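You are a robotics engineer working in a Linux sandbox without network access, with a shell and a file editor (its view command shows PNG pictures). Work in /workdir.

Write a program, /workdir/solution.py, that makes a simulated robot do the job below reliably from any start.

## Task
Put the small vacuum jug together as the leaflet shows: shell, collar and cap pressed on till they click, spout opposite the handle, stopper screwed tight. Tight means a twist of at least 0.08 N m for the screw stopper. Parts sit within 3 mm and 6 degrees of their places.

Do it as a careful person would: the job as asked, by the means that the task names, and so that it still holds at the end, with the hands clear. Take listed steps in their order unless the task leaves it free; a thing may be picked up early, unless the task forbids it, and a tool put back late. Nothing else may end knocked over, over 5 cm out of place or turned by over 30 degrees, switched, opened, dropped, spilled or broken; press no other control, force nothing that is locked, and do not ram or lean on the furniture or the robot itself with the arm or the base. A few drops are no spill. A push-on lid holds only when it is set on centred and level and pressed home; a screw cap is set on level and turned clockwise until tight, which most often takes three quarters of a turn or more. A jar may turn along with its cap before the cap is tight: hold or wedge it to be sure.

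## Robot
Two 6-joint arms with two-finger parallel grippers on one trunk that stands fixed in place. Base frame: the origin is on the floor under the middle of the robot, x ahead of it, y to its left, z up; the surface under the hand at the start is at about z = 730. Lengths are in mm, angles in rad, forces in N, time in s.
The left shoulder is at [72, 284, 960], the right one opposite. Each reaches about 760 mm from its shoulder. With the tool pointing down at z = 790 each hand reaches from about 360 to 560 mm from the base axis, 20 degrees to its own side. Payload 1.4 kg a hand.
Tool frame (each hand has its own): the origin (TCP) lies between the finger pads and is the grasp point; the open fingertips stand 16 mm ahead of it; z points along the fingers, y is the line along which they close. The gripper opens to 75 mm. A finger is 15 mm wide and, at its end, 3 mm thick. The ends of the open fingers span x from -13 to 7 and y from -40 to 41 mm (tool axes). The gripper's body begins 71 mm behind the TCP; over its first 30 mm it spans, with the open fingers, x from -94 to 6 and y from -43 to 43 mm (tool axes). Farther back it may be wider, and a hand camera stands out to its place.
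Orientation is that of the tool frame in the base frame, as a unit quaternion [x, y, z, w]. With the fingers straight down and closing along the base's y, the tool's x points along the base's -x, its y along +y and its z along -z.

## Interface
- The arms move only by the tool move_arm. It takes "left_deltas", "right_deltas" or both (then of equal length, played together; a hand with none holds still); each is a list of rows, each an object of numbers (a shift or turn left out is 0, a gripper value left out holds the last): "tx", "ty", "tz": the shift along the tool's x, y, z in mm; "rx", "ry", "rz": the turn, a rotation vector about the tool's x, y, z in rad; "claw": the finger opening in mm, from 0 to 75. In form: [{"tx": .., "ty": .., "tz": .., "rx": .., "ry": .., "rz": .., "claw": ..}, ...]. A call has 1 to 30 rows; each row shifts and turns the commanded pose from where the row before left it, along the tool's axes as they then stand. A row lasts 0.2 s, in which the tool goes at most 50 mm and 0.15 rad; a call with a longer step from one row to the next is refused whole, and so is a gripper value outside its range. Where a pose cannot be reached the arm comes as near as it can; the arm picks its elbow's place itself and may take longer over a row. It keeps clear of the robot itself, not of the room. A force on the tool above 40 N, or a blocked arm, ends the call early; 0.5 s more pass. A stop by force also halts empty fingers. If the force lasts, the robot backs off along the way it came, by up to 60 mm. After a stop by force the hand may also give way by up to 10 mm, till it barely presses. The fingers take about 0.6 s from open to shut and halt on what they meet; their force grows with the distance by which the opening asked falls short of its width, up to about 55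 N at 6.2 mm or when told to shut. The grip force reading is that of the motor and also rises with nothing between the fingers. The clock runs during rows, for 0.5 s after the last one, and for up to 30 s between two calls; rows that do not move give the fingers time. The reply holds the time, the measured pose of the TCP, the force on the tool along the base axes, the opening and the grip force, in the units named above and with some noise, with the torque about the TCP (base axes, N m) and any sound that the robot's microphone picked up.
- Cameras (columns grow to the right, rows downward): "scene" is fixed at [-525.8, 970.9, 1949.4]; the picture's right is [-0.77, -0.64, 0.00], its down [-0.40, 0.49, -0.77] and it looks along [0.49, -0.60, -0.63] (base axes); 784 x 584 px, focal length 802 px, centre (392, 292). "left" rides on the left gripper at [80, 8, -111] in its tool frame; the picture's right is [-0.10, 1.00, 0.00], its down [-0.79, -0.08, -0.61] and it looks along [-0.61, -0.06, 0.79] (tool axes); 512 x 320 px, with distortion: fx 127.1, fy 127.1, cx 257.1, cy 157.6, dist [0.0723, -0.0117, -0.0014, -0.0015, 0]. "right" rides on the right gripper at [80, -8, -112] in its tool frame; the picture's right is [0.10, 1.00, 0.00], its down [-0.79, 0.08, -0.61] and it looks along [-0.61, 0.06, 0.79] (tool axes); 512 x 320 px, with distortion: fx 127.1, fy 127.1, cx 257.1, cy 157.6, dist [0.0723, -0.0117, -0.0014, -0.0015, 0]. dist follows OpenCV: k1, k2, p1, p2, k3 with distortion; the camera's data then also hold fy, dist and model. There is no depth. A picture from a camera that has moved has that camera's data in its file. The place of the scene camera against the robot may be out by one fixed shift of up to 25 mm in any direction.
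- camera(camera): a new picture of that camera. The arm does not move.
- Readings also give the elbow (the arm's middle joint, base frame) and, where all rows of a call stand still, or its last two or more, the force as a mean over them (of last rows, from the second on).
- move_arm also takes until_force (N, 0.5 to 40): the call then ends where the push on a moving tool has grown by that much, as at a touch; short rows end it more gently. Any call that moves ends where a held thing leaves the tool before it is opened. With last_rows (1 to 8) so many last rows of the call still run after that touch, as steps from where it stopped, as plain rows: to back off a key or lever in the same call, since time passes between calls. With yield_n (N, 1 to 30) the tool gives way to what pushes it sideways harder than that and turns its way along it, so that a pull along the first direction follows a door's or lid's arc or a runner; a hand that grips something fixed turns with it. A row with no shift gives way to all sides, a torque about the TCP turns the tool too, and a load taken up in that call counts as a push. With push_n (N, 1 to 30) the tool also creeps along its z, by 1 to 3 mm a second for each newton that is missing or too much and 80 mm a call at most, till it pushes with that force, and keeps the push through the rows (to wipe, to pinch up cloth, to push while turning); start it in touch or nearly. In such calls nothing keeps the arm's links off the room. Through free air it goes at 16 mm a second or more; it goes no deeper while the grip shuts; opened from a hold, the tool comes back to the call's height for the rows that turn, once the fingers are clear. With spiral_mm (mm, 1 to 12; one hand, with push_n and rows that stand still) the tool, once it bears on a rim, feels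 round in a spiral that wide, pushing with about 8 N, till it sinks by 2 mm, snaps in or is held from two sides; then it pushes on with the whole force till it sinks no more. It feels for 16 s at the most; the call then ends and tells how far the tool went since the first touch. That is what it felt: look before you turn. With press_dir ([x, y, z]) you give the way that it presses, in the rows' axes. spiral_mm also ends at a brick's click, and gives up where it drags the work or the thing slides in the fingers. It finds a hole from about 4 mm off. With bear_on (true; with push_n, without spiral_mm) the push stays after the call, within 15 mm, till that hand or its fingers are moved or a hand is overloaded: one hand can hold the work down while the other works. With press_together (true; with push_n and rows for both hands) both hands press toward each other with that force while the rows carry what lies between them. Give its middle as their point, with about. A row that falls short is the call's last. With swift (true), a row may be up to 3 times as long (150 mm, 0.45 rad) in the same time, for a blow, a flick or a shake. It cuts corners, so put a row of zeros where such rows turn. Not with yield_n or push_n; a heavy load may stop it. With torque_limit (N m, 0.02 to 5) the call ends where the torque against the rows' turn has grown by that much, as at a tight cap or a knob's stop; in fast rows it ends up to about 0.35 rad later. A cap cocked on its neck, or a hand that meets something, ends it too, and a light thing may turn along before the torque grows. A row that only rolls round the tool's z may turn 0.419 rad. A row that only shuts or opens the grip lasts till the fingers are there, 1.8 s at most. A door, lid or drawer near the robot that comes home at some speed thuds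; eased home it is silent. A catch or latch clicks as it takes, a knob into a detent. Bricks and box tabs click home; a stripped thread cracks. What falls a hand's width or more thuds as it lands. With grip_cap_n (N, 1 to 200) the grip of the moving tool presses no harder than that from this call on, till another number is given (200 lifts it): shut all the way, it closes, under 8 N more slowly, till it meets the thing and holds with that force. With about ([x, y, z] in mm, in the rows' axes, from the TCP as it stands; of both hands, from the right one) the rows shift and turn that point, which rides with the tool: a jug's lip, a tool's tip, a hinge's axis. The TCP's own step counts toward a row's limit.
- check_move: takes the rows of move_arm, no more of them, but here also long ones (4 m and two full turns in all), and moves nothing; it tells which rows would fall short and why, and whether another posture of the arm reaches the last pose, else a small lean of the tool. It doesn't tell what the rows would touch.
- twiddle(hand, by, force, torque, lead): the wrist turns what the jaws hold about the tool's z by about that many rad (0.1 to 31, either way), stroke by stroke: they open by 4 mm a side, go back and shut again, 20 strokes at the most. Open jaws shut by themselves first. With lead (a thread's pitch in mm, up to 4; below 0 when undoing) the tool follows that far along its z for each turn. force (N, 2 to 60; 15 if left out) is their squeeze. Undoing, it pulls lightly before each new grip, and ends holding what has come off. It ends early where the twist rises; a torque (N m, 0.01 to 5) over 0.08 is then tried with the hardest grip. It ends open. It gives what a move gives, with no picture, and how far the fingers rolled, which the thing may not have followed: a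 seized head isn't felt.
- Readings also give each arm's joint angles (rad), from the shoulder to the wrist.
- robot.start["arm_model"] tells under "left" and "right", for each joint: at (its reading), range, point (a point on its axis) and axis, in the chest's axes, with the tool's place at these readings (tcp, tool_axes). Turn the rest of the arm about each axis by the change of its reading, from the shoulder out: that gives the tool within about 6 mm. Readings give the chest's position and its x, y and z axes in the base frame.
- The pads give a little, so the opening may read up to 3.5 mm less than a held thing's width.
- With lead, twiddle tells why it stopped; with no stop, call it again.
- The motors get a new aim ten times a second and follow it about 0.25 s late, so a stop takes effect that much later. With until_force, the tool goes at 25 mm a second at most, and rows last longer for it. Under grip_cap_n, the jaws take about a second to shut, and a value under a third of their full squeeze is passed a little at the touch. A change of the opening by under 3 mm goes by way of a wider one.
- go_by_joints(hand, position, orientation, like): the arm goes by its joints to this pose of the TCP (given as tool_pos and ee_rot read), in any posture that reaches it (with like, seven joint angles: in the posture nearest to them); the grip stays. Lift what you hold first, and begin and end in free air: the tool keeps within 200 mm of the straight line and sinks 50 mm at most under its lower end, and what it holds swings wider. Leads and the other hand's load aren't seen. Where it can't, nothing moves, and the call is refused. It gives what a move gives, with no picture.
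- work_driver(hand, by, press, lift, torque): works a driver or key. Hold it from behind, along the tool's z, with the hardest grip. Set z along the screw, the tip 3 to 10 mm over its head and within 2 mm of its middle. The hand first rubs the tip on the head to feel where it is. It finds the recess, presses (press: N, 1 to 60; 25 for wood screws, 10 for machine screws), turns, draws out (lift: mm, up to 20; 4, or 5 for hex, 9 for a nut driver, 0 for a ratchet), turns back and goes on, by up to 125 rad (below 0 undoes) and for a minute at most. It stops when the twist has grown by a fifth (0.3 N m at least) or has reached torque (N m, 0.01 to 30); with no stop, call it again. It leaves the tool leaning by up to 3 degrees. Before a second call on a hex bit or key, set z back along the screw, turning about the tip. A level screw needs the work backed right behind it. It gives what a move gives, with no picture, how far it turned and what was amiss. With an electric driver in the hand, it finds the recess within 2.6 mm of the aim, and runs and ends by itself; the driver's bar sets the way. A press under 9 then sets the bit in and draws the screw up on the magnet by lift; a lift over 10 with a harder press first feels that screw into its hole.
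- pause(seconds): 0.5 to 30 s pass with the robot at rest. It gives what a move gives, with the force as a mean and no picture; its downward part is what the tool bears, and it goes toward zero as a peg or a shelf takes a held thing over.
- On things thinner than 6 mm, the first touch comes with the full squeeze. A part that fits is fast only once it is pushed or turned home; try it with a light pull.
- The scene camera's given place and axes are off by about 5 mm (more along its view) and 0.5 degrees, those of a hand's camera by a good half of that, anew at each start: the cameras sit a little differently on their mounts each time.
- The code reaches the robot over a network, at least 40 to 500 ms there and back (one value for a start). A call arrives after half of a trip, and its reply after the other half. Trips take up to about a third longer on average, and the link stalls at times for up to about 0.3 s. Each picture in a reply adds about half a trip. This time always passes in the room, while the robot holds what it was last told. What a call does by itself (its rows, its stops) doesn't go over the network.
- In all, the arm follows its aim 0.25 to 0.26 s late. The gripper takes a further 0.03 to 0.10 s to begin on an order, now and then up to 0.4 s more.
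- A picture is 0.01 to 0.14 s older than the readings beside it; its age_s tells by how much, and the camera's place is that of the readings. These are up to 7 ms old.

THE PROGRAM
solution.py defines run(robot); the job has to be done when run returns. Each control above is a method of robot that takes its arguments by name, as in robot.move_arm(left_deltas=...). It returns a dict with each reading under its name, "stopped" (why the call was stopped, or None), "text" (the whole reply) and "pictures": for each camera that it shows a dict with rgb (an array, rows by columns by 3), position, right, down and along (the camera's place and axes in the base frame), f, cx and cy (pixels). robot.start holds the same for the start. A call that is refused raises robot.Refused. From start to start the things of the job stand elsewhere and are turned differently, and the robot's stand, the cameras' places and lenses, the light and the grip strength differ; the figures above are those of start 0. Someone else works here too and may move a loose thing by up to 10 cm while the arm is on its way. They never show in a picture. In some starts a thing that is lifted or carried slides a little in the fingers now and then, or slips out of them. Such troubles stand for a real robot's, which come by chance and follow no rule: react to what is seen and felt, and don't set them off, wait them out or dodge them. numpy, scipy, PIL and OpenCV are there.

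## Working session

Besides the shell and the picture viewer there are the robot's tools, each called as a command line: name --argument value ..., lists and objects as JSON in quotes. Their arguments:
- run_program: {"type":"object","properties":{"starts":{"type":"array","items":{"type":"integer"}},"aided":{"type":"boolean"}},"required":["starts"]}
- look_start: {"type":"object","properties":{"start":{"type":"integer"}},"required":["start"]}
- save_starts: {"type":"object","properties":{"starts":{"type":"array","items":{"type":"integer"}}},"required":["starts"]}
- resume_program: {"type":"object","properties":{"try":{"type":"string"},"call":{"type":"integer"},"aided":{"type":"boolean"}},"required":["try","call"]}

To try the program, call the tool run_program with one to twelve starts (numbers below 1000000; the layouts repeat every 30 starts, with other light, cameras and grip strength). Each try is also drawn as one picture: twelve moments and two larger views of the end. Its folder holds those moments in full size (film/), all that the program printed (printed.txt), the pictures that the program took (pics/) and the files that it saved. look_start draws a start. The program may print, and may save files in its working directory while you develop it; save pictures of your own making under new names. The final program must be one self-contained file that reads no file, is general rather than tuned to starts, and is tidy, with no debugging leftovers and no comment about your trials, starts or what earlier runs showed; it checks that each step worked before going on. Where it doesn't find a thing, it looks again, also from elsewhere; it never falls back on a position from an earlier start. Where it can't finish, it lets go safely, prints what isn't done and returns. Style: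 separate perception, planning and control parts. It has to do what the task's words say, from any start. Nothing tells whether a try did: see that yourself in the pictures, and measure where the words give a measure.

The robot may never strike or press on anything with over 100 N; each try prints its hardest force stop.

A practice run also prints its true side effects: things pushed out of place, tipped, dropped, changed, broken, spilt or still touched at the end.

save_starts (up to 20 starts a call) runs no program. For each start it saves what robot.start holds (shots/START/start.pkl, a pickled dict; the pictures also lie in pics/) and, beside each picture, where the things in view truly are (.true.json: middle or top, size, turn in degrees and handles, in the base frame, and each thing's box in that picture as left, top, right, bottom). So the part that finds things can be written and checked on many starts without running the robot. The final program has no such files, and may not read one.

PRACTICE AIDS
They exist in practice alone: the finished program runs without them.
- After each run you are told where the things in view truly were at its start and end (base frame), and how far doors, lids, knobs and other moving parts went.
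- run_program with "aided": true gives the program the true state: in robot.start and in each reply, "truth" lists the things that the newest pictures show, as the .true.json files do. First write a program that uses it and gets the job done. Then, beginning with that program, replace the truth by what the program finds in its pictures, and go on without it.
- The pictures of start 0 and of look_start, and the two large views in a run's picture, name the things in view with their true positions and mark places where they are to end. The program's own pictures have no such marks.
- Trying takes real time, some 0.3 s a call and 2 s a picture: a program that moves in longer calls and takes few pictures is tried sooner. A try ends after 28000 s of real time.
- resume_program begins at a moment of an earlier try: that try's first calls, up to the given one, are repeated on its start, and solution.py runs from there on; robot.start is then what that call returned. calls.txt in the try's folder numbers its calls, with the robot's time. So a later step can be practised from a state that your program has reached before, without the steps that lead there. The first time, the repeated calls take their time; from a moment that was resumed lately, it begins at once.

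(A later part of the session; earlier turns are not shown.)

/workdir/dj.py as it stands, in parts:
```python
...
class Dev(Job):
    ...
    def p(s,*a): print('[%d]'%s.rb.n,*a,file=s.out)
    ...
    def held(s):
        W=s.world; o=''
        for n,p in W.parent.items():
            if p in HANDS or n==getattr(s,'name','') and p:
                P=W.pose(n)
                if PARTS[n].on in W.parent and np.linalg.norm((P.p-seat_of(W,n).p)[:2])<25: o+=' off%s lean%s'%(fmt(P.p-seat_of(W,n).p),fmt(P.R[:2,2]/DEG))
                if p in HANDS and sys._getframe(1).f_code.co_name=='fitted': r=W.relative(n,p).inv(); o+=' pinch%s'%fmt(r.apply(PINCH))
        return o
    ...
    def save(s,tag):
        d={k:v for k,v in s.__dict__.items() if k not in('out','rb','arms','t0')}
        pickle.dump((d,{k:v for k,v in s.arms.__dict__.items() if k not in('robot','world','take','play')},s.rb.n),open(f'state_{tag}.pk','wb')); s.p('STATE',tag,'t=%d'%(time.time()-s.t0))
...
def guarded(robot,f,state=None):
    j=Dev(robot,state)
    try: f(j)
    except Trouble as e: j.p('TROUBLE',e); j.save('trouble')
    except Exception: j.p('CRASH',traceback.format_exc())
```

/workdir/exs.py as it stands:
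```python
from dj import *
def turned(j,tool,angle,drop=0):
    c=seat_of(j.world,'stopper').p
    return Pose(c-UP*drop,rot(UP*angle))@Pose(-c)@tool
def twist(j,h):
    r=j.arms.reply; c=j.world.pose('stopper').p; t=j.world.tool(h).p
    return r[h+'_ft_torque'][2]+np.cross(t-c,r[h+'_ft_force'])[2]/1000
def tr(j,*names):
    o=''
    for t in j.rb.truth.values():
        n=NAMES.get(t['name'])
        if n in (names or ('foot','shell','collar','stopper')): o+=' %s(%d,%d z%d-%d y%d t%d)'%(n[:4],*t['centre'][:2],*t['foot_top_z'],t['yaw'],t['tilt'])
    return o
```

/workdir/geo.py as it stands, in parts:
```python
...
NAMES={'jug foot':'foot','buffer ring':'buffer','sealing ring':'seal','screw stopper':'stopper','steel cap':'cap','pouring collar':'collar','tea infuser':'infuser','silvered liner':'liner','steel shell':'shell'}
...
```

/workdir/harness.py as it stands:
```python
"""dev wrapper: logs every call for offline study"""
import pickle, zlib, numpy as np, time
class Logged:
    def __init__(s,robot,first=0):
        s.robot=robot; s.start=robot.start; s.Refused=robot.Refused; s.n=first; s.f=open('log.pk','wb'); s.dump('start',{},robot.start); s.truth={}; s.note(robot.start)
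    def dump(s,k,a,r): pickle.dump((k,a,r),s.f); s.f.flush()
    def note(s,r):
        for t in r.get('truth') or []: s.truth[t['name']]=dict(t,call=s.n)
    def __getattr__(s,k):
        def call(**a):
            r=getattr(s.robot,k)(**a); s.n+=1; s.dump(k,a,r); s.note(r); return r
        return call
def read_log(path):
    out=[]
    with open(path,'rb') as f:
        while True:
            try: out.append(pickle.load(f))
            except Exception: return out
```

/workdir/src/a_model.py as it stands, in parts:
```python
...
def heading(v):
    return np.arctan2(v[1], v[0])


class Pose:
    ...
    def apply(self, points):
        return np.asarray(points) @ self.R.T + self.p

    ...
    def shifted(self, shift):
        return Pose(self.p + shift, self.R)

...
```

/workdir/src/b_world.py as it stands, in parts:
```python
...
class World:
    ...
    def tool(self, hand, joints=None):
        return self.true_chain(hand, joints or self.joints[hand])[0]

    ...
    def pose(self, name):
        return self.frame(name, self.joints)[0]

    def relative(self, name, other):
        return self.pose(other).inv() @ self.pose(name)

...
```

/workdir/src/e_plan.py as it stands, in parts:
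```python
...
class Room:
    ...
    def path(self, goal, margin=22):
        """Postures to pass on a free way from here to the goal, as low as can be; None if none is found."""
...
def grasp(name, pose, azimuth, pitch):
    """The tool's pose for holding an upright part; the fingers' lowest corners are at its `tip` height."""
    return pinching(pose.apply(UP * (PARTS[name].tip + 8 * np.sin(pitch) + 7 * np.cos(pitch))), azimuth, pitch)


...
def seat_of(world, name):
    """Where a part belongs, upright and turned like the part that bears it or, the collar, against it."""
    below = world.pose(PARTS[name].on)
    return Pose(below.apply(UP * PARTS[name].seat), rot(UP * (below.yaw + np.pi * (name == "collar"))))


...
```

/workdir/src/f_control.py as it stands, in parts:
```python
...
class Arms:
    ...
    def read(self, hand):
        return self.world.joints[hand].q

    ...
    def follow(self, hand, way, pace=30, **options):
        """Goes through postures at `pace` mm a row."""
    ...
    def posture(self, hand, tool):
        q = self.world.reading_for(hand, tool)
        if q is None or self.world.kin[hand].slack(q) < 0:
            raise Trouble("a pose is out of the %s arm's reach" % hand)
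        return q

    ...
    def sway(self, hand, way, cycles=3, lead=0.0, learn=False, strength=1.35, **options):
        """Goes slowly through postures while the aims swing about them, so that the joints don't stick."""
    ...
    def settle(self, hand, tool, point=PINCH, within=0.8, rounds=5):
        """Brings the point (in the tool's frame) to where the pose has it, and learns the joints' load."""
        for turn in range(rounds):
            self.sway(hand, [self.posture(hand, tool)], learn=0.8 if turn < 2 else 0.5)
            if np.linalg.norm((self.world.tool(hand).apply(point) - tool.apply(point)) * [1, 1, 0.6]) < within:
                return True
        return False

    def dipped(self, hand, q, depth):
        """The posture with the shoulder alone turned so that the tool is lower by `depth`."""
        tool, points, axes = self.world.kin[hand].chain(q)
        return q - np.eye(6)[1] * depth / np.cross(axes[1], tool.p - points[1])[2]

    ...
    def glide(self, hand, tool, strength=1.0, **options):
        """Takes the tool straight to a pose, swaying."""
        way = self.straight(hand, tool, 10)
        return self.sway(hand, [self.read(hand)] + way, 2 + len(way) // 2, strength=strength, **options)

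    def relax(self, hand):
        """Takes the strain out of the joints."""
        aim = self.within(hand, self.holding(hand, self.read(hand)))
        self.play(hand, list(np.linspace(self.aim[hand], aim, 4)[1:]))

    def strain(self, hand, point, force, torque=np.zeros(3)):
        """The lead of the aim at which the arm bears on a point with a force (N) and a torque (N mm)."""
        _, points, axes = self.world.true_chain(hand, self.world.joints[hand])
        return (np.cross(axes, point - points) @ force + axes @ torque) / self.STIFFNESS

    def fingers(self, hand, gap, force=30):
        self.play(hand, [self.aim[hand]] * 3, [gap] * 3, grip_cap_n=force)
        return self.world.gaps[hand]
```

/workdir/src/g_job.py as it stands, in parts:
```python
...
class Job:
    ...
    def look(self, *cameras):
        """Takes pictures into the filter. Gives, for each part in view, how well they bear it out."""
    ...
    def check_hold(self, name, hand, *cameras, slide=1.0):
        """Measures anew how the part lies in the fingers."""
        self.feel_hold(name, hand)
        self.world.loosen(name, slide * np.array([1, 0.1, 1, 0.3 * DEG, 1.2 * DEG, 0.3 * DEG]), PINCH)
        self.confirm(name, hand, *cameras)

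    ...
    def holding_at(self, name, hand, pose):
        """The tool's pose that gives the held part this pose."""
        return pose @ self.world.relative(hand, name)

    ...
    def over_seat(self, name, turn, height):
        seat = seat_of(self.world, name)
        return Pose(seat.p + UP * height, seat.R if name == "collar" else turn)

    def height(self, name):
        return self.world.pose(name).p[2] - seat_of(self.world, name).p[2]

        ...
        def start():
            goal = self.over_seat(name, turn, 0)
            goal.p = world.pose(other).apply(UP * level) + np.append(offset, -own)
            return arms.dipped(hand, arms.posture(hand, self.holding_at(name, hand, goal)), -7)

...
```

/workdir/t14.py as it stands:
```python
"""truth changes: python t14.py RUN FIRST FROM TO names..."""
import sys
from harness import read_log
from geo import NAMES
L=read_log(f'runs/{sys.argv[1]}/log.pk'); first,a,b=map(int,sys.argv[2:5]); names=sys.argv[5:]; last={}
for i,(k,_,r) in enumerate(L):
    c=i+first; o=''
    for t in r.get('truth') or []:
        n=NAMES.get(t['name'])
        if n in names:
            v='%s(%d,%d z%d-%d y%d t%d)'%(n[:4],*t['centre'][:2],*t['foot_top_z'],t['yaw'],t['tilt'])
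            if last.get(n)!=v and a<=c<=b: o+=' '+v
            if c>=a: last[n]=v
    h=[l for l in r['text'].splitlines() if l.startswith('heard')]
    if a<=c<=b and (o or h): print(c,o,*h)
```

```bash
cd /workdir; grep -E '#|TROUBLE|CRASH' -A0 runs/024_start15/out.txt | cut -c1-200
```

```text
[320] #press 2 []  foot(346,-4 z730-753 y150 t0) shel(326,5 z742-890 y-23 t0) coll(354,-8 z876-917 y-28 t0) stop(347,-3 z914-941 y-59 t0)
--
[321] #press 4 []  foot(346,-4 z730-753 y150 t0) shel(326,5 z742-890 y-23 t0) coll(354,-8 z876-917 y-28 t0) stop(347,-4 z914-941 y-59 t0)
--
[322] #press 6 []  foot(346,-4 z730-753 y150 t0) shel(326,5 z742-890 y-23 t0) coll(354,-8 z876-917 y-28 t0) stop(347,-3 z914-941 y-59 t0)
--
[323] #press 8 []  foot(346,-4 z730-753 y150 t0) shel(326,5 z742-890 y-23 t0) coll(354,-8 z876-917 y-28 t0) stop(347,-4 z914-941 y-59 t0)
--
[324] #press 10 []  foot(346,-4 z730-753 y150 t0) shel(326,5 z742-890 y-23 t0) coll(354,-8 z876-917 y-28 t0) stop(347,-4 z914-941 y-59 t0)
--
[325] #press 13 []  foot(346,-4 z730-753 y150 t0) shel(326,5 z742-890 y-23 t0) coll(354,-8 z876-917 y-28 t0) stop(346,-4 z914-941 y-59 t0)
--
[326] #press 16 []  foot(346,-4 z730-753 y150 t0) shel(326,5 z742-890 y-23 t0) coll(354,-8 z876-917 y-28 t0) stop(346,-4 z914-941 y-60 t0)
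--
[328] #side (2, 0) []  foot(346,-4 z730-753 y150 t0) shel(326,5 z742-891 y-23 t0) coll(355,-7 z876-918 y-28 t0) stop(347,-3 z914-941 y-60 t0)
--
[329] #side (4, 0) []  foot(346,-4 z730-753 y150 t0) shel(327,5 z742-891 y-23 t0) coll(355,-7 z876-918 y-28 t0) stop(348,-3 z914-942 y-60 t0)
--
[330] #side (-2, 0) []  foot(346,-4 z730-753 y150 t0) shel(326,5 z742-890 y-23 t0) coll(354,-8 z876-917 y-28 t0) stop(347,-4 z914-941 y-60 t0)
--
[331] #side (-4, 0) []  foot(346,-4 z730-753 y150 t0) shel(326,5 z742-890 y-23 t0) coll(354,-8 z876-917 y-28 t0) stop(346,-4 z914-941 y-60 t0)
--
[332] #side (0, 4) []  foot(346,-4 z730-753 y150 t0) shel(326,5 z742-891 y-23 t0) coll(355,-7 z876-918 y-28 t0) stop(347,-3 z914-941 y-60 t0)
--
[333] #side (0, -4) []  foot(346,-4 z730-753 y150 t0) shel(326,5 z742-890 y-23 t0) coll(354,-8 z876-917 y-28 t0) stop(347,-4 z914-941 y-60 t0)
--
[334] #side (0, 0) []  foot(346,-4 z730-753 y150 t0) shel(326,5 z742-890 y-23 t0) coll(354,-8 z876-917 y-28 t0) stop(347,-4 z914-941 y-60 t0)
--
[335] #lift 4 []  foot(346,-4 z730-753 y150 t0) shel(326,4 z744-893 y-23 t0) coll(355,-8 z879-920 y-28 t0) stop(347,-4 z917-944 y-60 t0)
--
[336] #lift 8 []  foot(346,-4 z730-753 y150 t0) shel(326,4 z747-896 y-23 t1) coll(355,-8 z881-923 y-28 t1) stop(347,-3 z919-947 y-60 t1)
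--
[337] #lift 12 []  foot(346,-4 z730-753 y150 t0) shel(326,5 z743-893 y-23 t1) coll(355,-7 z878-920 y-28 t1) stop(348,-3 z916-944 y-60 t1)
--
[338] #lift 16 []  foot(346,-4 z730-753 y150 t0) shel(326,4 z752-902 y-23 t1) coll(355,-7 z886-928 y-28 t1) stop(347,-3 z924-952 y-60 t1)
--
[339] #lift 0 []  foot(346,-4 z730-753 y150 t0) shel(326,5 z743-891 y-23 t0) coll(354,-8 z877-918 y-28 t0) stop(347,-3 z915-942 y-60 t0)
```

```bash
cd /workdir; cat > solution.py <<'E'
import sys; sys.path.insert(0,'/workdir')
import numpy as np
from scipy.spatial.transform import Rotation
from geo import NAMES
def tr(r):
    o=''
    for t in r['truth']:
        n=NAMES.get(t['name'])
        if n in ('foot','shell','liner'): o+=' %s(%d,%d z%d-%d y%d t%d)'%(n[:4],*t['centre'][:2],*t['foot_top_z'],t['yaw'],t['tilt'])
    return o+str([l for l in r['text'].splitlines() if l.startswith('heard')])+str(r['left_ft_force'])
def run(robot):
    f=open('out.txt','w',buffering=1); r=robot.start
    R=Rotation.from_quat(r['left_ee_rot']).as_matrix()
    def mv(d,w=(0,0,0),n=5):
        d=R.T@np.array(d)/n; w=R.T@np.array(w)/n
        return robot.move_arm(left_deltas=[dict(zip(('tx','ty','tz','rx','ry','rz'),map(float,np.r_[d,w])))]*n)
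    for k in range(5): print('up',tr(mv((0,0,10))),file=f)
    for k in range(5): print('down',tr(mv((0,0,-9))),file=f)
    for k in range(5): print('side',tr(mv((6,6,0))),file=f)
    for k in range(5): print('back',tr(mv((-6,-6,0))),file=f)
    for k in range(4): print('down',tr(mv((0,0,-8))),file=f)
    for k in range(4): print('side',tr(mv((6,6,0))),file=f)
E
```

```text
(no output)
```

resume_program --try "022_start15" --call 173 --aided true

```text
start 15: the program ran to its end; ended at 462 s after 28 calls; force stops 0; side effects: vj shell is still touched; picture: runs/025_start15/film.png
truly, at the start (base frame, mm): jug foot middle [450.0, 54.0, 741.0], turned 164.0 degrees; buffer ring middle [347.0, 182.0, 738.0], turned 100.0 degrees; silvered liner middle [493.0, -194.0, 805.0], turned -150.0 degrees; sealing ring middle [632.0, -313.0, 735.0], turned 31.0 degrees; tea infuser middle [365.0, -243.0, 770.0], turned 163.0 degrees; steel shell middle [495.0, 376.0, 804.0], turned -26.0 degrees; pouring collar middle [358.0, -157.0, 750.0], turned 75.0 degrees; screw stopper middle [395.0, -430.0, 743.0], turned -17.0 degrees; steel cap middle [363.0, -330.0, 737.0], turned 174.0 degrees
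truly, at the end (base frame, mm): jug foot middle [335.0, 12.0, 743.0], turned 148.0 degrees; buffer ring middle [335.0, 11.0, 752.0], turned 74.0 degrees; silvered liner middle [338.0, 13.0, 823.0], turned -122.0 degrees; sealing ring middle [632.0, -313.0, 735.0], turned 31.0 degrees; tea infuser middle [365.0, -243.0, 770.0], turned 163.0 degrees; steel shell middle [317.0, 19.0, 819.0], turned -17.0 degrees; pouring collar middle [358.0, -157.0, 750.0], turned 75.0 degrees; screw stopper middle [395.0, -430.0, 743.0], turned -17.0 degrees; steel cap middle [363.0, -330.0, 737.0], turned 174.0 degrees
```

```bash
cd /workdir; cut -c1-200 runs/025_start15/out.txt
```

```text
up  foot(346,-5 z730-753 y150 t0) line(346,-4 z746-896 y-119 t0) shel(324,1 z742-890 y-15 t0)[][-3.5, 2.9, 0.1]
up  foot(345,-5 z729-758 y149 t3) line(342,-2 z746-900 y-120 t3) shel(321,4 z739-896 y-16 t3)[][-2.9, 3.5, -2.7]
up  foot(329,13 z730-754 y149 t1) line(329,12 z746-897 y-120 t1) shel(308,18 z742-891 y-16 t1)[][-3.9, 6.6, -6.8]
up  foot(330,12 z738-764 y149 t1) line(329,12 z755-906 y-120 t1) shel(308,18 z751-901 y-16 t1)[][-4.4, 5.8, -6.9]
up  foot(330,12 z747-773 y149 t1) line(330,11 z763-915 y-120 t1) shel(309,17 z759-910 y-16 t1)[][-4.5, 5.3, -6.9]
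down  foot(332,9 z748-772 y149 t0) line(332,9 z764-915 y-120 t0) shel(311,15 z760-909 y-16 t0)[][-0.4, 0.3, -3.2]
down  foot(331,11 z737-762 y149 t1) line(330,11 z754-905 y-120 t1) shel(309,17 z750-899 y-16 t1)[][0.4, 0.1, -2.1]
down  foot(330,12 z730-755 y149 t0) line(330,11 z747-897 y-120 t0) shel(309,17 z743-892 y-16 t0)[][0.3, -0.5, -2.8]
down  foot(331,11 z730-754 y149 t0) line(331,11 z746-897 y-120 t0) shel(310,16 z742-891 y-16 t0)[][2.0, -1.3, 6.3]
down  foot(331,11 z730-753 y149 t0) line(331,11 z746-896 y-120 t0) shel(310,17 z742-890 y-16 t0)[][2.0, -1.7, 9.8]
side  foot(331,11 z730-753 y149 t0) line(331,11 z746-896 y-120 t0) shel(310,17 z742-890 y-16 t0)[][-0.1, -4.0, 9.3]
side  foot(331,11 z730-755 y149 t1) line(332,12 z746-898 y-121 t1) shel(311,18 z742-892 y-16 t1)[][-0.6, -4.1, 10.9]
side  foot(332,12 z729-757 y149 t2) line(334,13 z746-900 y-121 t2) shel(313,19 z741-896 y-17 t2)[][-2.0, -4.1, 9.8]
side  foot(332,12 z728-761 y148 t3) line(337,14 z746-902 y-121 t3) shel(315,20 z740-900 y-17 t4)[][-3.6, -3.3, 10.6]
side  foot(333,12 z728-763 y148 t5) line(339,15 z745-904 y-121 t5) shel(318,21 z740-903 y-17 t5)[][-2.4, -6.4, 11.5]
back  foot(333,12 z728-763 y148 t5) line(339,15 z745-904 y-121 t5) shel(318,21 z740-903 y-17 t5)[][-1.0, -1.9, 9.1]
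back  foot(333,12 z728-761 y148 t4) line(338,15 z746-903 y-122 t4) shel(317,21 z740-901 y-17 t4)[][-2.8, -1.4, 6.8]
back  foot(334,12 z729-759 y148 t3) line(337,13 z746-901 y-122 t3) shel(316,19 z741-897 y-17 t3)[][-1.1, 0.5, 6.4]
back  foot(334,12 z729-757 y149 t2) line(336,12 z746-900 y-121 t2) shel(315,18 z742-896 y-17 t2)[][-2.7, 2.1, 4.7]
back  foot(334,11 z730-755 y149 t1) line(335,11 z746-898 y-121 t1) shel(314,17 z742-893 y-16 t1)[][-2.2, 3.7, 5.3]
down  foot(334,11 z730-754 y149 t1) line(334,11 z746-897 y-121 t1) shel(313,17 z742-892 y-16 t1)[][-1.5, 0.7, 10.6]
down  foot(334,11 z730-753 y149 t0) line(333,12 z746-896 y-121 t0) shel(312,18 z742-890 y-17 t0)[][-0.3, -0.4, 15.5]
down  foot(334,11 z730-753 y149 t0) line(334,12 z746-896 y-121 t0) shel(313,17 z742-890 y-17 t0)[][-0.7, 0.7, 18.2]
down  foot(334,11 z730-753 y149 t0) line(334,11 z746-896 y-121 t0) shel(313,17 z742-890 y-17 t0)[][-3.3, 2.4, 22.8]
side  foot(334,11 z730-753 y149 t0) line(334,11 z746-896 y-121 t0) shel(313,17 z742-890 y-17 t0)[][-5.2, 0.9, 23.0]
side  foot(334,11 z730-753 y149 t0) line(334,11 z746-896 y-121 t0) shel(313,17 z742-890 y-17 t0)[][-5.8, 0.6, 21.3]
side  foot(335,11 z730-754 y148 t1) line(335,12 z746-897 y-121 t1) shel(314,18 z742-892 y-17 t1)[][-6.9, -0.4, 17.0]
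side  foot(335,11 z729-758 y148 t2) line(338,13 z746-900 y-122 t2) shel(317,19 z741-896 y-17 t2)[][-6.6, -2.1, 21.3]
```

```bash
cd /workdir
cat > solution.py <<'E'
import sys; sys.path.insert(0,'/workdir')
from exs import *
def go(j):
    W,A=j.world,j.arms; n='stopper'; h='right'; R=rot(UP*W.pose(n).yaw)
    A.heard.clear()
    def at(z): return j.holding_at(n,h,j.over_seat(n,R,z))
    A.settle(h,at(26),W.relative(n,h).p,.5,6); j.look(h,OTHER[h]); A.settle(h,at(25),W.relative(n,h).p,.5,6)
    A.glide(h,at(18)); A.settle(h,at(13),W.relative(n,h).p,.5,6); j.save('above')
    for z in (11,10,9,8,7,6,5,4,3):
        A.sway(h,[A.posture(h,at(z))],2,strength=1.1); j.p('#z',z,j.held(),A.heard,tr(j,'stopper','shell','infuser'))
    A.relax(h); j.save('low')
    t=W.tool(h)
    for z in (4,8,0):
        A.glide(h,t.shifted(UP*z)); j.p('#lift',z,A.heard,tr(j))
def run(robot): guarded(robot,go,'/workdir/runs/023_start15/state_hover.pk')
E
```

```text
(no output)
```

resume_program --try "023_start15" --call 291 --aided true

```text
start 15: the program ran to its end; ended at 793 s after 33 calls; force stops 0; side effects: vj lid is still touched; picture: runs/026_start15/film.png
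truly, at the start (base frame, mm): jug foot middle [450.0, 54.0, 741.0], turned 164.0 degrees; buffer ring middle [347.0, 182.0, 738.0], turned 100.0 degrees; silvered liner middle [493.0, -194.0, 805.0], turned -150.0 degrees; sealing ring middle [632.0, -313.0, 735.0], turned 31.0 degrees; tea infuser middle [365.0, -243.0, 770.0], turned 163.0 degrees; steel shell middle [495.0, 376.0, 804.0], turned -26.0 degrees; pouring collar middle [358.0, -157.0, 750.0], turned 75.0 degrees; screw stopper middle [395.0, -430.0, 743.0], turned -17.0 degrees; steel cap middle [363.0, -330.0, 737.0], turned 174.0 degrees
truly, at the end (base frame, mm): jug foot middle [346.0, -5.0, 742.0], turned 150.0 degrees; tea infuser middle [347.0, -4.0, 890.0], turned -163.0 degrees; steel shell middle [325.0, 1.0, 816.0], turned -15.0 degrees; pouring collar middle [354.0, -7.0, 897.0], turned -20.0 degrees; screw stopper middle [346.0, -4.0, 929.0], turned 45.0 degrees; steel cap middle [363.0, -330.0, 737.0], turned 174.0 degrees
```

```bash
cd /workdir; grep -E '#|TROUBLE|CRASH|STATE' runs/026_start15/out.txt | cut -c1-200
```

```text
[311] STATE above t=83
[312] #z 11  off[-0.1 -0.6 11.5] lean[0.0 0.1] []  infu(346,-5 z850-930 y-164 t0) shel(325,1 z742-890 y-15 t0) stop(346,-5 z920-948 y46 t1)
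[313] #z 10  off[0.1 0.0 11.3] lean[-0.1 0.1] []  infu(346,-5 z850-930 y-164 t0) shel(325,1 z742-890 y-15 t0) stop(346,-5 z920-948 y46 t1)
[314] #z 9  off[-0.4 -0.3 8.9] lean[0.1 0.3] []  infu(346,-5 z850-930 y-164 t0) shel(325,1 z742-890 y-15 t0) stop(346,-5 z917-945 y46 t1)
[315] #z 8  off[-0.7 -0.0 6.5] lean[0.2 0.2] []  infu(346,-5 z850-930 y-164 t0) shel(325,1 z742-890 y-15 t0) stop(346,-4 z915-942 y46 t0)
[316] #z 7  off[0.1 0.3 6.8] lean[0.3 0.1] []  infu(347,-4 z850-930 y-164 t0) shel(325,1 z742-890 y-15 t0) stop(346,-4 z915-944 y46 t1)
[317] #z 6  off[0.5 -0.1 6.4] lean[0.1 0.1] []  infu(347,-4 z850-930 y-164 t0) shel(325,1 z742-890 y-15 t0) stop(346,-5 z915-943 y46 t1)
[318] #z 5  off[0.6 0.0 6.3] lean[0.1 0.0] []  infu(347,-4 z850-930 y-164 t0) shel(325,1 z742-890 y-15 t0) stop(346,-5 z915-943 y46 t1)
[319] #z 4  off[0.7 0.5 6.4] lean[-0.0 0.0] []  infu(347,-4 z850-930 y-164 t0) shel(325,1 z742-890 y-15 t0) stop(347,-4 z915-943 y46 t1)
[320] #z 3  off[0.6 0.6 6.3] lean[-0.1 0.0] []  infu(347,-4 z850-930 y-164 t0) shel(325,1 z742-890 y-15 t0) stop(347,-4 z915-943 y46 t1)
[321] STATE low t=124
[322] #lift 4 []  foot(346,-5 z730-753 y150 t0) shel(325,1 z742-890 y-15 t0) coll(354,-8 z876-917 y-20 t0) stop(347,-4 z920-949 y46 t1)
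[323] #lift 8 []  foot(346,-5 z730-753 y150 t0) shel(325,1 z742-890 y-15 t0) coll(354,-8 z876-917 y-20 t0) stop(348,-3 z924-952 y46 t1)
[324] #lift 0 []  foot(346,-5 z730-753 y150 t0) shel(325,1 z742-890 y-15 t0) coll(354,-7 z876-917 y-20 t0) stop(346,-4 z915-942 y45 t0)
```

```bash
cd /workdir; cat > solution.py <<'E'
import sys; sys.path.insert(0,'/workdir')
from exs import *
def go(j):
    W,A=j.world,j.arms; n='stopper'; h='right'; R=rot(UP*W.pose(n).yaw)
    A.heard.clear()
    t=j.holding_at(n,h,j.over_seat(n,R,5))
    for k in range(1,7):
        A.follow(h,[A.posture(h,turned(j,t,-(15*k-d)*DEG,.2*k)) for d in (10,5,0)],8)
        j.p('#turn',15*k,'twist %.2f'%twist(j,h),A.heard,tr(j,'foot','shell','stopper'))
    j.save('turned'); t=W.tool(h)
    A.weight[h]=5
    for z in (4,8,0):
        A.glide(h,t.shifted(UP*z)); j.p('#lift',z,A.heard,tr(j))
def run(robot): guarded(robot,go,'/workdir/runs/026_start15/state_low.pk')
E
```

```text
(no output)
```

resume_program --try "026_start15" --call 321 --aided true

```text
start 15: the program ran to its end; ended at 805 s after 9 calls; force stops 0; side effects: vj lid is still touched; picture: runs/027_start15/film.png
truly, at the start (base frame, mm): jug foot middle [450.0, 54.0, 741.0], turned 164.0 degrees; buffer ring middle [347.0, 182.0, 738.0], turned 100.0 degrees; silvered liner middle [493.0, -194.0, 805.0], turned -150.0 degrees; sealing ring middle [632.0, -313.0, 735.0], turned 31.0 degrees; tea infuser middle [365.0, -243.0, 770.0], turned 163.0 degrees; steel shell middle [495.0, 376.0, 804.0], turned -26.0 degrees; pouring collar middle [358.0, -157.0, 750.0], turned 75.0 degrees; screw stopper middle [395.0, -430.0, 743.0], turned -17.0 degrees; steel cap middle [363.0, -330.0, 737.0], turned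 174.0 degrees
truly, at the end (base frame, mm): jug foot middle [348.0, -3.0, 742.0], turned 149.0 degrees; tea infuser middle [349.0, -1.0, 891.0], turned -165.0 degrees; steel shell middle [327.0, 4.0, 816.0], turned -16.0 degrees; pouring collar middle [356.0, -5.0, 897.0], turned -22.0 degrees; screw stopper middle [348.0, -2.0, 928.0], turned -45.0 degrees; steel cap middle [363.0, -330.0, 737.0], turned 174.0 degrees
```

```bash
cd /workdir; grep -E '#|TROUBLE|CRASH|STATE' runs/027_start15/out.txt | cut -c1-200
```

```text
[322] #turn 15 twist 0.05 []  foot(346,-5 z730-753 y150 t0) shel(325,1 z742-890 y-15 t0) stop(346,-4 z916-945 y31 t1)
[323] #turn 30 twist 0.13 []  foot(346,-5 z730-754 y150 t0) shel(325,2 z742-891 y-15 t0) stop(346,-4 z915-943 y16 t0)
[324] #turn 45 twist 0.09 []  foot(346,-4 z730-753 y150 t0) shel(325,2 z742-890 y-15 t0) stop(346,-4 z915-942 y1 t0)
[325] #turn 60 twist 0.10 []  foot(346,-4 z730-753 y150 t0) shel(325,2 z742-890 y-15 t0) stop(346,-4 z915-942 y-14 t0)
[326] #turn 75 twist 0.09 []  foot(346,-4 z730-754 y150 t0) shel(325,2 z742-891 y-16 t0) stop(347,-3 z915-942 y-29 t1)
[327] #turn 90 twist 0.04 []  foot(346,-4 z730-754 y149 t0) shel(325,2 z742-891 y-16 t0) stop(346,-3 z915-942 y-44 t0)
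[327] STATE turned t=20
[328] #lift 4 []  foot(347,-3 z732-756 y149 t0) shel(326,4 z744-893 y-16 t0) coll(356,-5 z878-920 y-22 t0) stop(348,-2 z917-944 y-45 t0)
[329] #lift 8 []  foot(347,-3 z735-759 y149 t1) shel(326,4 z747-896 y-16 t1) coll(356,-5 z881-923 y-22 t1) stop(348,-2 z919-947 y-45 t1)
[330] #lift 0 []  foot(348,-3 z730-754 y149 t0) shel(327,4 z742-891 y-16 t0) coll(356,-5 z876-918 y-22 t0) stop(348,-2 z915-942 y-45 t0)
```

```bash
cd /workdir; cat > solution.py <<'E'
import sys; sys.path.insert(0,'/workdir')
from exs import *
def go(j):
    W,A=j.world,j.arms; n='stopper'; h='right'; R=rot(UP*W.pose(n).yaw)
    A.heard.clear()
    def at(z,d=(0,0)): return j.holding_at(n,h,j.over_seat(n,R,z).shifted(np.r_[d,0]))
    for d in ((0,0),(0,0),(0,1),(1,0),(0,-1),(-1,0),(1,1),(-1,1.5),(1.5,-1),(-1.5,-1.5),(0,2),(2,0)):
        for _ in range(2): A.sway(h,[A.dipped(h,A.posture(h,at(8,d)),-7)],learn=.3)
        o=j.held(); A.dip(h,13); j.p('#dip',d,o,'->',j.held(),A.heard,tr(j,'foot','shell','stopper'))
        A.dip(h,-5); j.p('#  up',A.heard,tr(j,'foot','shell','stopper'))
        A.dip(h,-4)
        if A.heard: break
def run(robot): guarded(robot,go,'/workdir/runs/026_start15/state_above.pk')
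E
```

```text
(no output)
```

resume_program --try "026_start15" --call 311 --aided true

```text
start 15: the program ran to its end; ended at 889 s after 55 calls; force stops 0; side effects: vj lid is still touched; picture: runs/028_start15/film.png
truly, at the start (base frame, mm): jug foot middle [450.0, 54.0, 741.0], turned 164.0 degrees; buffer ring middle [347.0, 182.0, 738.0], turned 100.0 degrees; silvered liner middle [493.0, -194.0, 805.0], turned -150.0 degrees; sealing ring middle [632.0, -313.0, 735.0], turned 31.0 degrees; tea infuser middle [365.0, -243.0, 770.0], turned 163.0 degrees; steel shell middle [495.0, 376.0, 804.0], turned -26.0 degrees; pouring collar middle [358.0, -157.0, 750.0], turned 75.0 degrees; screw stopper middle [395.0, -430.0, 743.0], turned -17.0 degrees; steel cap middle [363.0, -330.0, 737.0], turned 174.0 degrees
truly, at the end (base frame, mm): jug foot middle [346.0, -4.0, 741.0], turned 150.0 degrees; tea infuser middle [346.0, -2.0, 890.0], turned -157.0 degrees; steel shell middle [325.0, 2.0, 816.0], turned -15.0 degrees; pouring collar middle [354.0, -6.0, 897.0], turned -20.0 degrees; screw stopper middle [346.0, -3.0, 929.0], turned 46.0 degrees; steel cap middle [363.0, -330.0, 737.0], turned 174.0 degrees
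```

```bash
cd /workdir; grep -E '#|TROUBLE|CRASH|STATE' runs/028_start15/out.txt | sed 's/lean\[[^]]*\]//g; s/ y[-0-9]* / /g' | cut -c1-200
```

```text
[314] #dip (0, 0)  off[0.3 0.2 13.4]  ->  off[-0.6 0.2 5.1]  []  foot(346,-5 z730-753 t0) shel(325,1 z742-890 t0) stop(346,-4 z915-942 t0)
[315] #  up []  foot(346,-4 z730-753 t0) shel(324,1 z742-890 t0) stop(346,-4 z915-942 t0)
[319] #dip (0, 0)  off[0.2 0.2 13.6]  ->  off[-0.4 -0.1 5.5]  []  foot(346,-5 z730-753 t0) shel(325,1 z742-890 t0) stop(346,-4 z915-942 t0)
[320] #  up []  foot(346,-5 z730-753 t0) shel(325,1 z742-890 t0) stop(346,-4 z916-943 t0)
[324] #dip (0, 1)  off[0.0 0.7 14.0]  ->  off[-0.4 0.6 5.1]  []  foot(346,-4 z730-753 t0) shel(325,2 z742-890 t0) stop(346,-4 z915-942 t0)
[325] #  up []  foot(346,-4 z730-753 t0) shel(325,2 z742-890 t0) stop(346,-4 z915-942 t0)
[329] #dip (1, 0)  off[1.6 2.3 15.8]  ->  off[0.3 0.5 5.5]  []  foot(346,-4 z730-753 t0) shel(325,2 z742-890 t0) stop(346,-4 z915-942 t0)
[330] #  up []  foot(346,-4 z730-753 t0) shel(325,2 z742-890 t0) stop(346,-4 z915-942 t0)
[334] #dip (0, -1)  off[0.8 0.8 15.2]  ->  off[-0.2 1.0 5.3]  []  foot(347,-4 z730-753 t0) shel(325,2 z742-890 t0) stop(347,-4 z915-942 t0)
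[335] #  up []  foot(347,-4 z730-753 t0) shel(325,2 z742-890 t0) stop(347,-4 z915-942 t0)
[339] #dip (-1, 0)  off[0.1 0.6 16.8]  ->  off[-0.3 0.7 5.5]  []  foot(347,-4 z730-753 t0) shel(325,2 z742-890 t0) stop(347,-4 z915-942 t0)
[340] #  up []  foot(347,-4 z730-753 t0) shel(325,2 z742-890 t0) stop(347,-4 z915-942 t0)
[344] #dip (1, 1)  off[0.0 0.2 13.8]  ->  off[0.3 0.3 5.6]  []  foot(346,-4 z730-753 t0) shel(325,2 z742-890 t0) stop(346,-4 z915-942 t0)
[345] #  up []  foot(346,-4 z730-753 t0) shel(325,2 z742-890 t0) stop(347,-4 z919-947 t1)
[349] #dip (-1, 1.5)  off[-1.2 1.0 15.2]  ->  off[-0.7 0.6 5.7]  []  foot(346,-4 z730-753 t0) shel(325,2 z742-890 t0) stop(346,-4 z915-942 t0)
[350] #  up []  foot(346,-4 z730-753 t0) shel(325,2 z742-890 t0) stop(346,-4 z922-950 t1)
[354] #dip (1.5, -1)  off[2.0 -0.2 15.5]  ->  off[0.7 -0.4 5.6]  []  foot(347,-4 z730-753 t0) shel(325,1 z742-890 t0) stop(347,-5 z915-942 t0)
[355] #  up []  foot(347,-4 z730-753 t0) shel(325,1 z742-890 t0) stop(347,-5 z915-943 t0)
[359] #dip (-1.5, -1.5)  off[-1.3 -1.3 14.5]  ->  off[-0.3 -0.2 5.7]  []  foot(347,-4 z730-753 t0) shel(325,1 z742-890 t0) stop(346,-5 z915-942 t0)
[360] #  up []  foot(347,-4 z730-753 t0) shel(325,1 z742-890 t0) stop(346,-5 z915-943 t0)
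[364] #dip (0, 2)  off[0.2 2.3 15.8]  ->  off[-0.5 1.5 5.1]  ['pop']  foot(346,-4 z730-753 t0) shel(325,2 z742-890 t0) stop(346,-3 z915-942 t0)
[365] #  up ['pop']  foot(346,-4 z730-753 t0) shel(325,2 z742-890 t0) stop(346,-3 z915-942 t0)
```

```bash
cd /workdir; grep STATE runs/024_start15/out.txt; cat > solution.py <<'E'
import sys; sys.path.insert(0,'/workdir')
from exs import *
def go(j):
    W,A=j.world,j.arms; n='stopper'; h='right'
    t=W.tool(h)
    for z in (3,6,10,14):
        A.weight[h]=3; A.glide(h,t.shifted(UP*z)); j.p('#lift',z,A.heard,tr(j)); A.weight[h]=.3
        A.glide(h,t); j.p('#down',A.heard,tr(j))
        q=A.read(h); per=A.strain(h,W.pose(n).p,-UP); b=0
        for f in (4,8,14,20):
            A.sway(h,[q+per*b,q+per*f],2,strength=1.1); b=f
            if A.heard: break
        j.p('#press',f,A.heard,tr(j)); A.relax(h)
        if A.heard: break
def run(robot): guarded(robot,go,'/workdir/runs/024_start15/state_resnap.pk')
E
```

```text
[327] STATE resnap t=30
```

resume_program --try "024_start15" --call 327 --aided true

```text
start 15: the program ran to its end; ended at 841 s after 28 calls; force stops 0; side effects: vj lid is still touched; picture: runs/029_start15/film.png
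truly, at the start (base frame, mm): jug foot middle [450.0, 54.0, 741.0], turned 164.0 degrees; buffer ring middle [347.0, 182.0, 738.0], turned 100.0 degrees; silvered liner middle [493.0, -194.0, 805.0], turned -150.0 degrees; sealing ring middle [632.0, -313.0, 735.0], turned 31.0 degrees; tea infuser middle [365.0, -243.0, 770.0], turned 163.0 degrees; steel shell middle [495.0, 376.0, 804.0], turned -26.0 degrees; pouring collar middle [358.0, -157.0, 750.0], turned 75.0 degrees; screw stopper middle [395.0, -430.0, 743.0], turned -17.0 degrees; steel cap middle [363.0, -330.0, 737.0], turned 174.0 degrees
truly, at the end (base frame, mm): jug foot middle [346.0, -4.0, 741.0], turned 150.0 degrees; steel shell middle [326.0, 4.0, 816.0], turned -22.0 degrees; pouring collar middle [354.0, -8.0, 897.0], turned -28.0 degrees; screw stopper middle [346.0, -4.0, 928.0], turned -60.0 degrees; steel cap middle [363.0, -330.0, 737.0], turned 174.0 degrees
```

```bash
cd /workdir; grep -E '#|TROUBLE|CRASH|STATE' runs/029_start15/out.txt | sed 's/lean\[[^]]*\]//g; s/ y[-0-9]* / /g' | cut -c1-200
```

```text
[328] #lift 3 []  foot(346,-4 z730-753 t0) shel(326,5 z746-894 t0) coll(354,-8 z880-921 t0) stop(347,-3 z918-945 t0)
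[329] #down []  foot(346,-4 z730-753 t0) shel(326,4 z743-891 t0) coll(354,-8 z877-918 t0) stop(346,-4 z915-942 t0)
[333] #press 20 []  foot(346,-4 z730-753 t0) shel(326,4 z742-890 t0) coll(354,-9 z876-917 t0) stop(346,-5 z914-941 t0)
[335] #lift 6 []  foot(346,-4 z730-753 t0) shel(327,5 z748-897 t0) coll(355,-8 z882-924 t0) stop(347,-4 z920-948 t0)
[336] #down []  foot(346,-4 z730-753 t0) shel(326,4 z743-891 t0) coll(354,-8 z877-918 t0) stop(346,-4 z915-942 t0)
[340] #press 20 []  foot(346,-4 z730-753 t0) shel(326,4 z742-890 t0) coll(354,-9 z876-917 t0) stop(346,-4 z914-941 t0)
[342] #lift 10 []  foot(346,-4 z730-753 t0) shel(327,6 z752-903 t1) coll(354,-7 z887-929 t1) stop(346,-3 z925-953 t1)
[343] #down []  foot(346,-4 z730-753 t0) shel(325,4 z743-891 t0) coll(353,-8 z877-918 t0) stop(345,-4 z915-942 t0)
[347] #press 20 []  foot(346,-4 z730-753 t0) shel(326,4 z742-890 t0) coll(354,-8 z876-917 t0) stop(346,-4 z914-941 t0)
[349] #lift 14 []  foot(346,-4 z730-753 t0) shel(326,6 z752-901 t0) coll(354,-7 z887-928 t0) stop(347,-3 z925-952 t0)
[350] #down []  foot(346,-4 z730-753 t0) shel(325,4 z743-891 t0) coll(354,-8 z877-918 t0) stop(346,-4 z915-942 t0)
[354] #press 20 []  foot(346,-4 z730-753 t0) shel(326,4 z742-890 t0) coll(354,-8 z876-917 t0) stop(346,-4 z914-941 t0)
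```

```bash
cd /workdir
cat > solution.py <<'E'
import sys; sys.path.insert(0,'/workdir')
from exs import *
def go(j):
    W,A=j.world,j.arms; n='stopper'; h='right'; R=rot(UP*W.pose(n).yaw)
    A.heard.clear()
    def at(z,d=(0,0)): return j.holding_at(n,h,j.over_seat(n,R,z).shifted(np.r_[d,0]))
    for d in ((0,2),(0,4),(0,7),(0,0),(-4,0),(-7,0),(0,-4),(0,-7),(4,0),(7,0),(0,0)):
        A.sway(h,[A.posture(h,at(13,d))]); j.p('#side',d,j.held(),A.heard,tr(j,'foot','shell','stopper','infuser'))
        if A.heard: break
def run(robot): guarded(robot,go,'/workdir/runs/026_start15/state_above.pk')
E
```

```text
(no output)
```

resume_program --try "026_start15" --call 311 --aided true

```text
start 15: the program ran to its end; ended at 797 s after 11 calls; force stops 0; side effects: vj lid is still touched; picture: runs/030_start15/film.png
truly, at the start (base frame, mm): jug foot middle [450.0, 54.0, 741.0], turned 164.0 degrees; buffer ring middle [347.0, 182.0, 738.0], turned 100.0 degrees; silvered liner middle [493.0, -194.0, 805.0], turned -150.0 degrees; sealing ring middle [632.0, -313.0, 735.0], turned 31.0 degrees; tea infuser middle [365.0, -243.0, 770.0], turned 163.0 degrees; steel shell middle [495.0, 376.0, 804.0], turned -26.0 degrees; pouring collar middle [358.0, -157.0, 750.0], turned 75.0 degrees; screw stopper middle [395.0, -430.0, 743.0], turned -17.0 degrees; steel cap middle [363.0, -330.0, 737.0], turned 174.0 degrees
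truly, at the end (base frame, mm): jug foot middle [346.0, -5.0, 741.0], turned 150.0 degrees; tea infuser middle [347.0, -5.0, 890.0], turned -172.0 degrees; steel shell middle [325.0, 1.0, 816.0], turned -15.0 degrees; pouring collar middle [354.0, -8.0, 897.0], turned -20.0 degrees; screw stopper middle [346.0, -5.0, 933.0], turned 46.0 degrees; steel cap middle [363.0, -330.0, 737.0], turned 174.0 degrees
```

```bash
cd /workdir; grep -E '#|TROUBLE|CRASH|STATE' runs/030_start15/out.txt | sed 's/lean\[[^]]*\]//g; s/ y[-0-9]* / /g' | cut -c1-200
```

```text
[312] #side (0, 2)  off[1.1 2.2 14.2]  []  foot(346,-5 z730-753 t0) infu(347,-4 z850-931 t1) shel(325,1 z742-890 t0) stop(347,-2 z923-951 t1)
[313] #side (0, 4)  off[0.1 2.9 12.8]  []  foot(346,-4 z730-753 t0) infu(346,-3 z850-930 t0) shel(325,1 z742-890 t0) stop(347,-2 z922-950 t1)
[314] #side (0, 7)  off[-0.5 3.2 12.4]  []  foot(346,-4 z730-753 t0) infu(346,-3 z850-930 t0) shel(325,1 z742-890 t0) stop(346,-2 z921-950 t2)
[315] #side (0, 0)  off[-0.5 1.5 14.0]  []  foot(346,-4 z730-753 t0) infu(346,-4 z850-930 t0) shel(325,1 z742-890 t0) stop(346,-3 z923-951 t1)
[316] #side (-4, 0)  off[-2.3 0.1 13.5]  []  foot(346,-4 z730-753 t0) infu(345,-5 z850-930 t0) shel(325,1 z742-890 t0) stop(344,-5 z922-950 t1)
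[317] #side (-7, 0)  off[-3.4 0.8 13.3]  []  foot(346,-4 z730-753 t0) infu(345,-4 z850-932 t2) shel(325,1 z742-890 t0) stop(343,-4 z922-951 t2)
[318] #side (0, -4)  off[-0.2 -1.6 13.3]  []  foot(346,-4 z730-753 t0) infu(346,-5 z850-930 t0) shel(325,1 z742-890 t0) stop(346,-6 z922-950 t1)
[319] #side (0, -7)  off[0.3 -2.4 13.0]  []  foot(346,-4 z730-753 t0) infu(346,-6 z850-930 t0) shel(325,1 z742-890 t0) stop(346,-7 z922-949 t1)
[320] #side (4, 0)  off[2.1 0.1 11.1]  []  foot(346,-4 z730-753 t0) infu(347,-4 z850-930 t0) shel(325,1 z742-890 t0) stop(348,-4 z920-947 t0)
[321] #side (7, 0)  off[2.9 0.5 12.7]  []  foot(346,-4 z730-753 t0) infu(346,-4 z850-932 t3) shel(325,1 z742-890 t0) stop(349,-4 z922-949 t0)
[322] #side (0, 0)  off[0.3 -1.6 10.3]  []  foot(346,-5 z730-753 t0) infu(347,-5 z850-930 t0) shel(325,1 z742-890 t0) stop(346,-5 z919-947 t1)
```

```bash
cd /workdir; cat > solution.py <<'E'
import sys; sys.path.insert(0,'/workdir')
from exs import *
def go(j):
    W,A=j.world,j.arms; n='stopper'; h='right'; R=rot(UP*W.pose(n).yaw)
    A.heard.clear()
    def at(z,d=(0,0)): return j.holding_at(n,h,j.over_seat(n,R,z).shifted(np.r_[d,0]))
    for d in ((0,0),(0,1),(0,1.5),(-1,1.5),(0,2),(1.5,0),(0,-1.5),(-1.5,0),(0,1.5),(0,2.5)):
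        for _ in range(2): A.sway(h,[A.posture(h,at(12,d))],learn=.3)
        A.dip(h,j.height(n)-9.5)
        o=j.held(); a=tr(j,'stopper'); A.fingers(h,62); j.p('#drop',d,o,a,'->',A.heard,tr(j,'stopper'))
        A.sway(h,[A.posture(h,at(6))]); A.fingers(h,0); a=tr(j,'stopper')
        A.glide(h,at(11)); j.p('#  up',a,A.heard,tr(j,'foot','shell','stopper'))
        A.glide(h,at(15)); j.check_hold(n,h,OTHER[h],slide=2)
        if A.heard: break
def run(robot): guarded(robot,go,'/workdir/runs/026_start15/state_above.pk')
E
```

```text
(no output)
```

resume_program --try "026_start15" --call 311 --aided true

```text
start 15: the program ran to its end; ended at 972 s after 100 calls; force stops 0; side effects: vj lid is still touched; picture: runs/031_start15/film.png
truly, at the start (base frame, mm): jug foot middle [450.0, 54.0, 741.0], turned 164.0 degrees; buffer ring middle [347.0, 182.0, 738.0], turned 100.0 degrees; silvered liner middle [493.0, -194.0, 805.0], turned -150.0 degrees; sealing ring middle [632.0, -313.0, 735.0], turned 31.0 degrees; tea infuser middle [365.0, -243.0, 770.0], turned 163.0 degrees; steel shell middle [495.0, 376.0, 804.0], turned -26.0 degrees; pouring collar middle [358.0, -157.0, 750.0], turned 75.0 degrees; screw stopper middle [395.0, -430.0, 743.0], turned -17.0 degrees; steel cap middle [363.0, -330.0, 737.0], turned 174.0 degrees
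truly, at the end (base frame, mm): jug foot middle [345.0, -4.0, 741.0], turned 150.0 degrees; tea infuser middle [345.0, -3.0, 890.0], turned -160.0 degrees; steel shell middle [324.0, 2.0, 816.0], turned -15.0 degrees; pouring collar middle [353.0, -7.0, 897.0], turned -21.0 degrees; screw stopper middle [346.0, -1.0, 938.0], turned 44.0 degrees; steel cap middle [363.0, -330.0, 737.0], turned 174.0 degrees
```

```bash
cd /workdir; grep -E '#|TROUBLE|CRASH|STATE' runs/031_start15/out.txt | sed 's/lean\[[^]]*\]//g; s/ y[-0-9]* / /g' | cut -c1-200
```

```text
[315] #drop (0, 0)  off[0.4 1.1 8.7]   stop(347,-4 z918-946 t1) -> []  stop(346,-5 z915-942 t0)
[318] #  up  stop(346,-5 z915-942 t0) []  foot(346,-5 z730-753 t0) shel(325,1 z742-890 t0) stop(346,-4 z917-944 t0)
[325] #drop (0, 1)  off[-0.7 1.1 9.4]   stop(345,-3 z919-946 t0) -> []  stop(346,-5 z915-942 t0)
[328] #  up  stop(346,-4 z915-942 t0) []  foot(346,-4 z730-753 t0) shel(325,1 z742-890 t0) stop(346,-4 z917-944 t0)
[335] #drop (0, 1.5)  off[-0.6 1.4 10.9]   stop(346,-3 z920-948 t0) -> []  stop(346,-4 z915-942 t0)
[338] #  up  stop(346,-4 z915-942 t0) []  foot(346,-4 z730-753 t0) shel(325,1 z742-890 t0) stop(346,-4 z917-944 t0)
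[345] #drop (-1, 1.5)  off[-2.0 1.5 9.4]   stop(345,-3 z918-947 t2) -> []  stop(346,-4 z915-942 t0)
[348] #  up  stop(345,-4 z915-943 t0) []  foot(346,-4 z730-753 t0) shel(324,1 z742-890 t0) stop(346,-3 z921-949 t0)
[355] #drop (0, 2)  off[-0.6 1.7 10.4]   stop(346,-2 z920-948 t0) -> []  stop(346,-4 z915-942 t0)
[358] #  up  stop(346,-4 z915-942 t0) []  foot(346,-4 z730-753 t0) shel(324,2 z742-890 t0) stop(345,-4 z915-943 t0)
[365] #drop (1.5, 0)  off[1.1 0.2 9.5]   stop(347,-4 z919-946 t0) -> []  stop(346,-4 z915-942 t0)
[368] #  up  stop(346,-4 z915-942 t0) []  foot(346,-4 z730-753 t0) shel(324,2 z742-890 t0) stop(346,-4 z917-944 t0)
[375] #drop (0, -1.5)  off[-0.5 -1.5 9.5]   stop(345,-6 z919-946 t0) -> []  stop(346,-4 z915-942 t0)
[378] #  up  stop(346,-4 z915-942 t0) []  foot(346,-4 z730-753 t0) shel(324,2 z742-890 t0) stop(345,-4 z916-943 t0)
[385] #drop (-1.5, 0)  off[-1.6 0.1 8.9]   stop(344,-4 z918-945 t0) -> []  stop(346,-4 z915-942 t0)
[388] #  up  stop(345,-4 z915-942 t0) []  foot(346,-4 z730-753 t0) shel(324,2 z742-890 t0) stop(345,-4 z915-942 t0)
[395] #drop (0, 1.5)  off[-0.7 1.0 6.9]   stop(345,-3 z916-944 t1) -> []  stop(345,-4 z915-942 t0)
[398] #  up  stop(345,-4 z915-942 t0) []  foot(345,-4 z730-753 t0) shel(324,2 z742-890 t0) stop(345,-4 z917-945 t0)
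[405] #drop (0, 2.5)  off[-0.1 2.7 12.1]   stop(346,-1 z921-950 t1) -> []  stop(345,-4 z915-942 t0)
[408] #  up  stop(345,-3 z915-943 t0) []  foot(345,-4 z730-753 t0) shel(324,2 z742-890 t0) stop(345,-2 z921-948 t0)
```

```bash
cd /workdir
cat > solution.py <<'E'
import sys; sys.path.insert(0,'/workdir')
from exs import *
def go(j):
    W,A=j.world,j.arms; n='stopper'; h='right'; A.heard.clear()
    def at(az,z): return grasp(n,seat_of(W,n).shifted(UP*z),az,10*DEG)
    mid=heading(seat_of(W,n).p-W.kin[h].base); z=5.5; az=heading(-W.tool(h).R[:,0]); total=90
    for stroke in range(3):
        A.fingers(h,70); A.follow(h,[A.posture(h,at(a,z)) for a in np.linspace(az,mid+80*DEG,10)],20); az=mid+80*DEG
        W.put(n,'collar',seat_of(W,n).shifted(UP*z),[.5,.5,2,.3*DEG,.3*DEG,1*DEG]); j.look(h,OTHER[h]); z=j.height(n)
        A.settle(h,at(az,z)); A.fingers(h,0); j.save('s%d'%stroke); y0=j.rb.truth['steel shell']['yaw']
        for k in range(8):
            A.follow(h,[A.posture(h,at(az-d*DEG,z-1.5-.15*k)) for d in (5,10,15,20)],8); az-=20*DEG; total+=20
            j.p('#turn',total,'z %.1f twist %.2f'%(W.tool(h).apply(PINCH)[2],twist(j,h)),'lag6 %.2f'%((A.aim[h]-A.read(h))[5]/DEG),A.heard,tr(j,'foot','shell','stopper'))
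            if abs(j.rb.truth['steel shell']['yaw']-y0)>25: j.save('tight'); return
        z-=1
def run(robot): guarded(robot,go,'/workdir/runs/027_start15/state_turned.pk')
E
```

```text
(no output)
```

resume_program --try "027_start15" --call 327 --aided true

```text
start 15: the program ran to its end; ended at 927 s after 51 calls; force stops 0; side effects: vj lid is still touched; picture: runs/032_start15/film.png
truly, at the start (base frame, mm): jug foot middle [450.0, 54.0, 741.0], turned 164.0 degrees; buffer ring middle [347.0, 182.0, 738.0], turned 100.0 degrees; silvered liner middle [493.0, -194.0, 805.0], turned -150.0 degrees; sealing ring middle [632.0, -313.0, 735.0], turned 31.0 degrees; tea infuser middle [365.0, -243.0, 770.0], turned 163.0 degrees; steel shell middle [495.0, 376.0, 804.0], turned -26.0 degrees; pouring collar middle [358.0, -157.0, 750.0], turned 75.0 degrees; screw stopper middle [395.0, -430.0, 743.0], turned -17.0 degrees; steel cap middle [363.0, -330.0, 737.0], turned 174.0 degrees
truly, at the end (base frame, mm): jug foot middle [345.0, -3.0, 741.0], turned 143.0 degrees; steel shell middle [324.0, 5.0, 816.0], turned -22.0 degrees; pouring collar middle [353.0, -7.0, 897.0], turned -27.0 degrees; screw stopper middle [345.0, -3.0, 923.0], turned -163.0 degrees; steel cap middle [363.0, -330.0, 737.0], turned 174.0 degrees
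```

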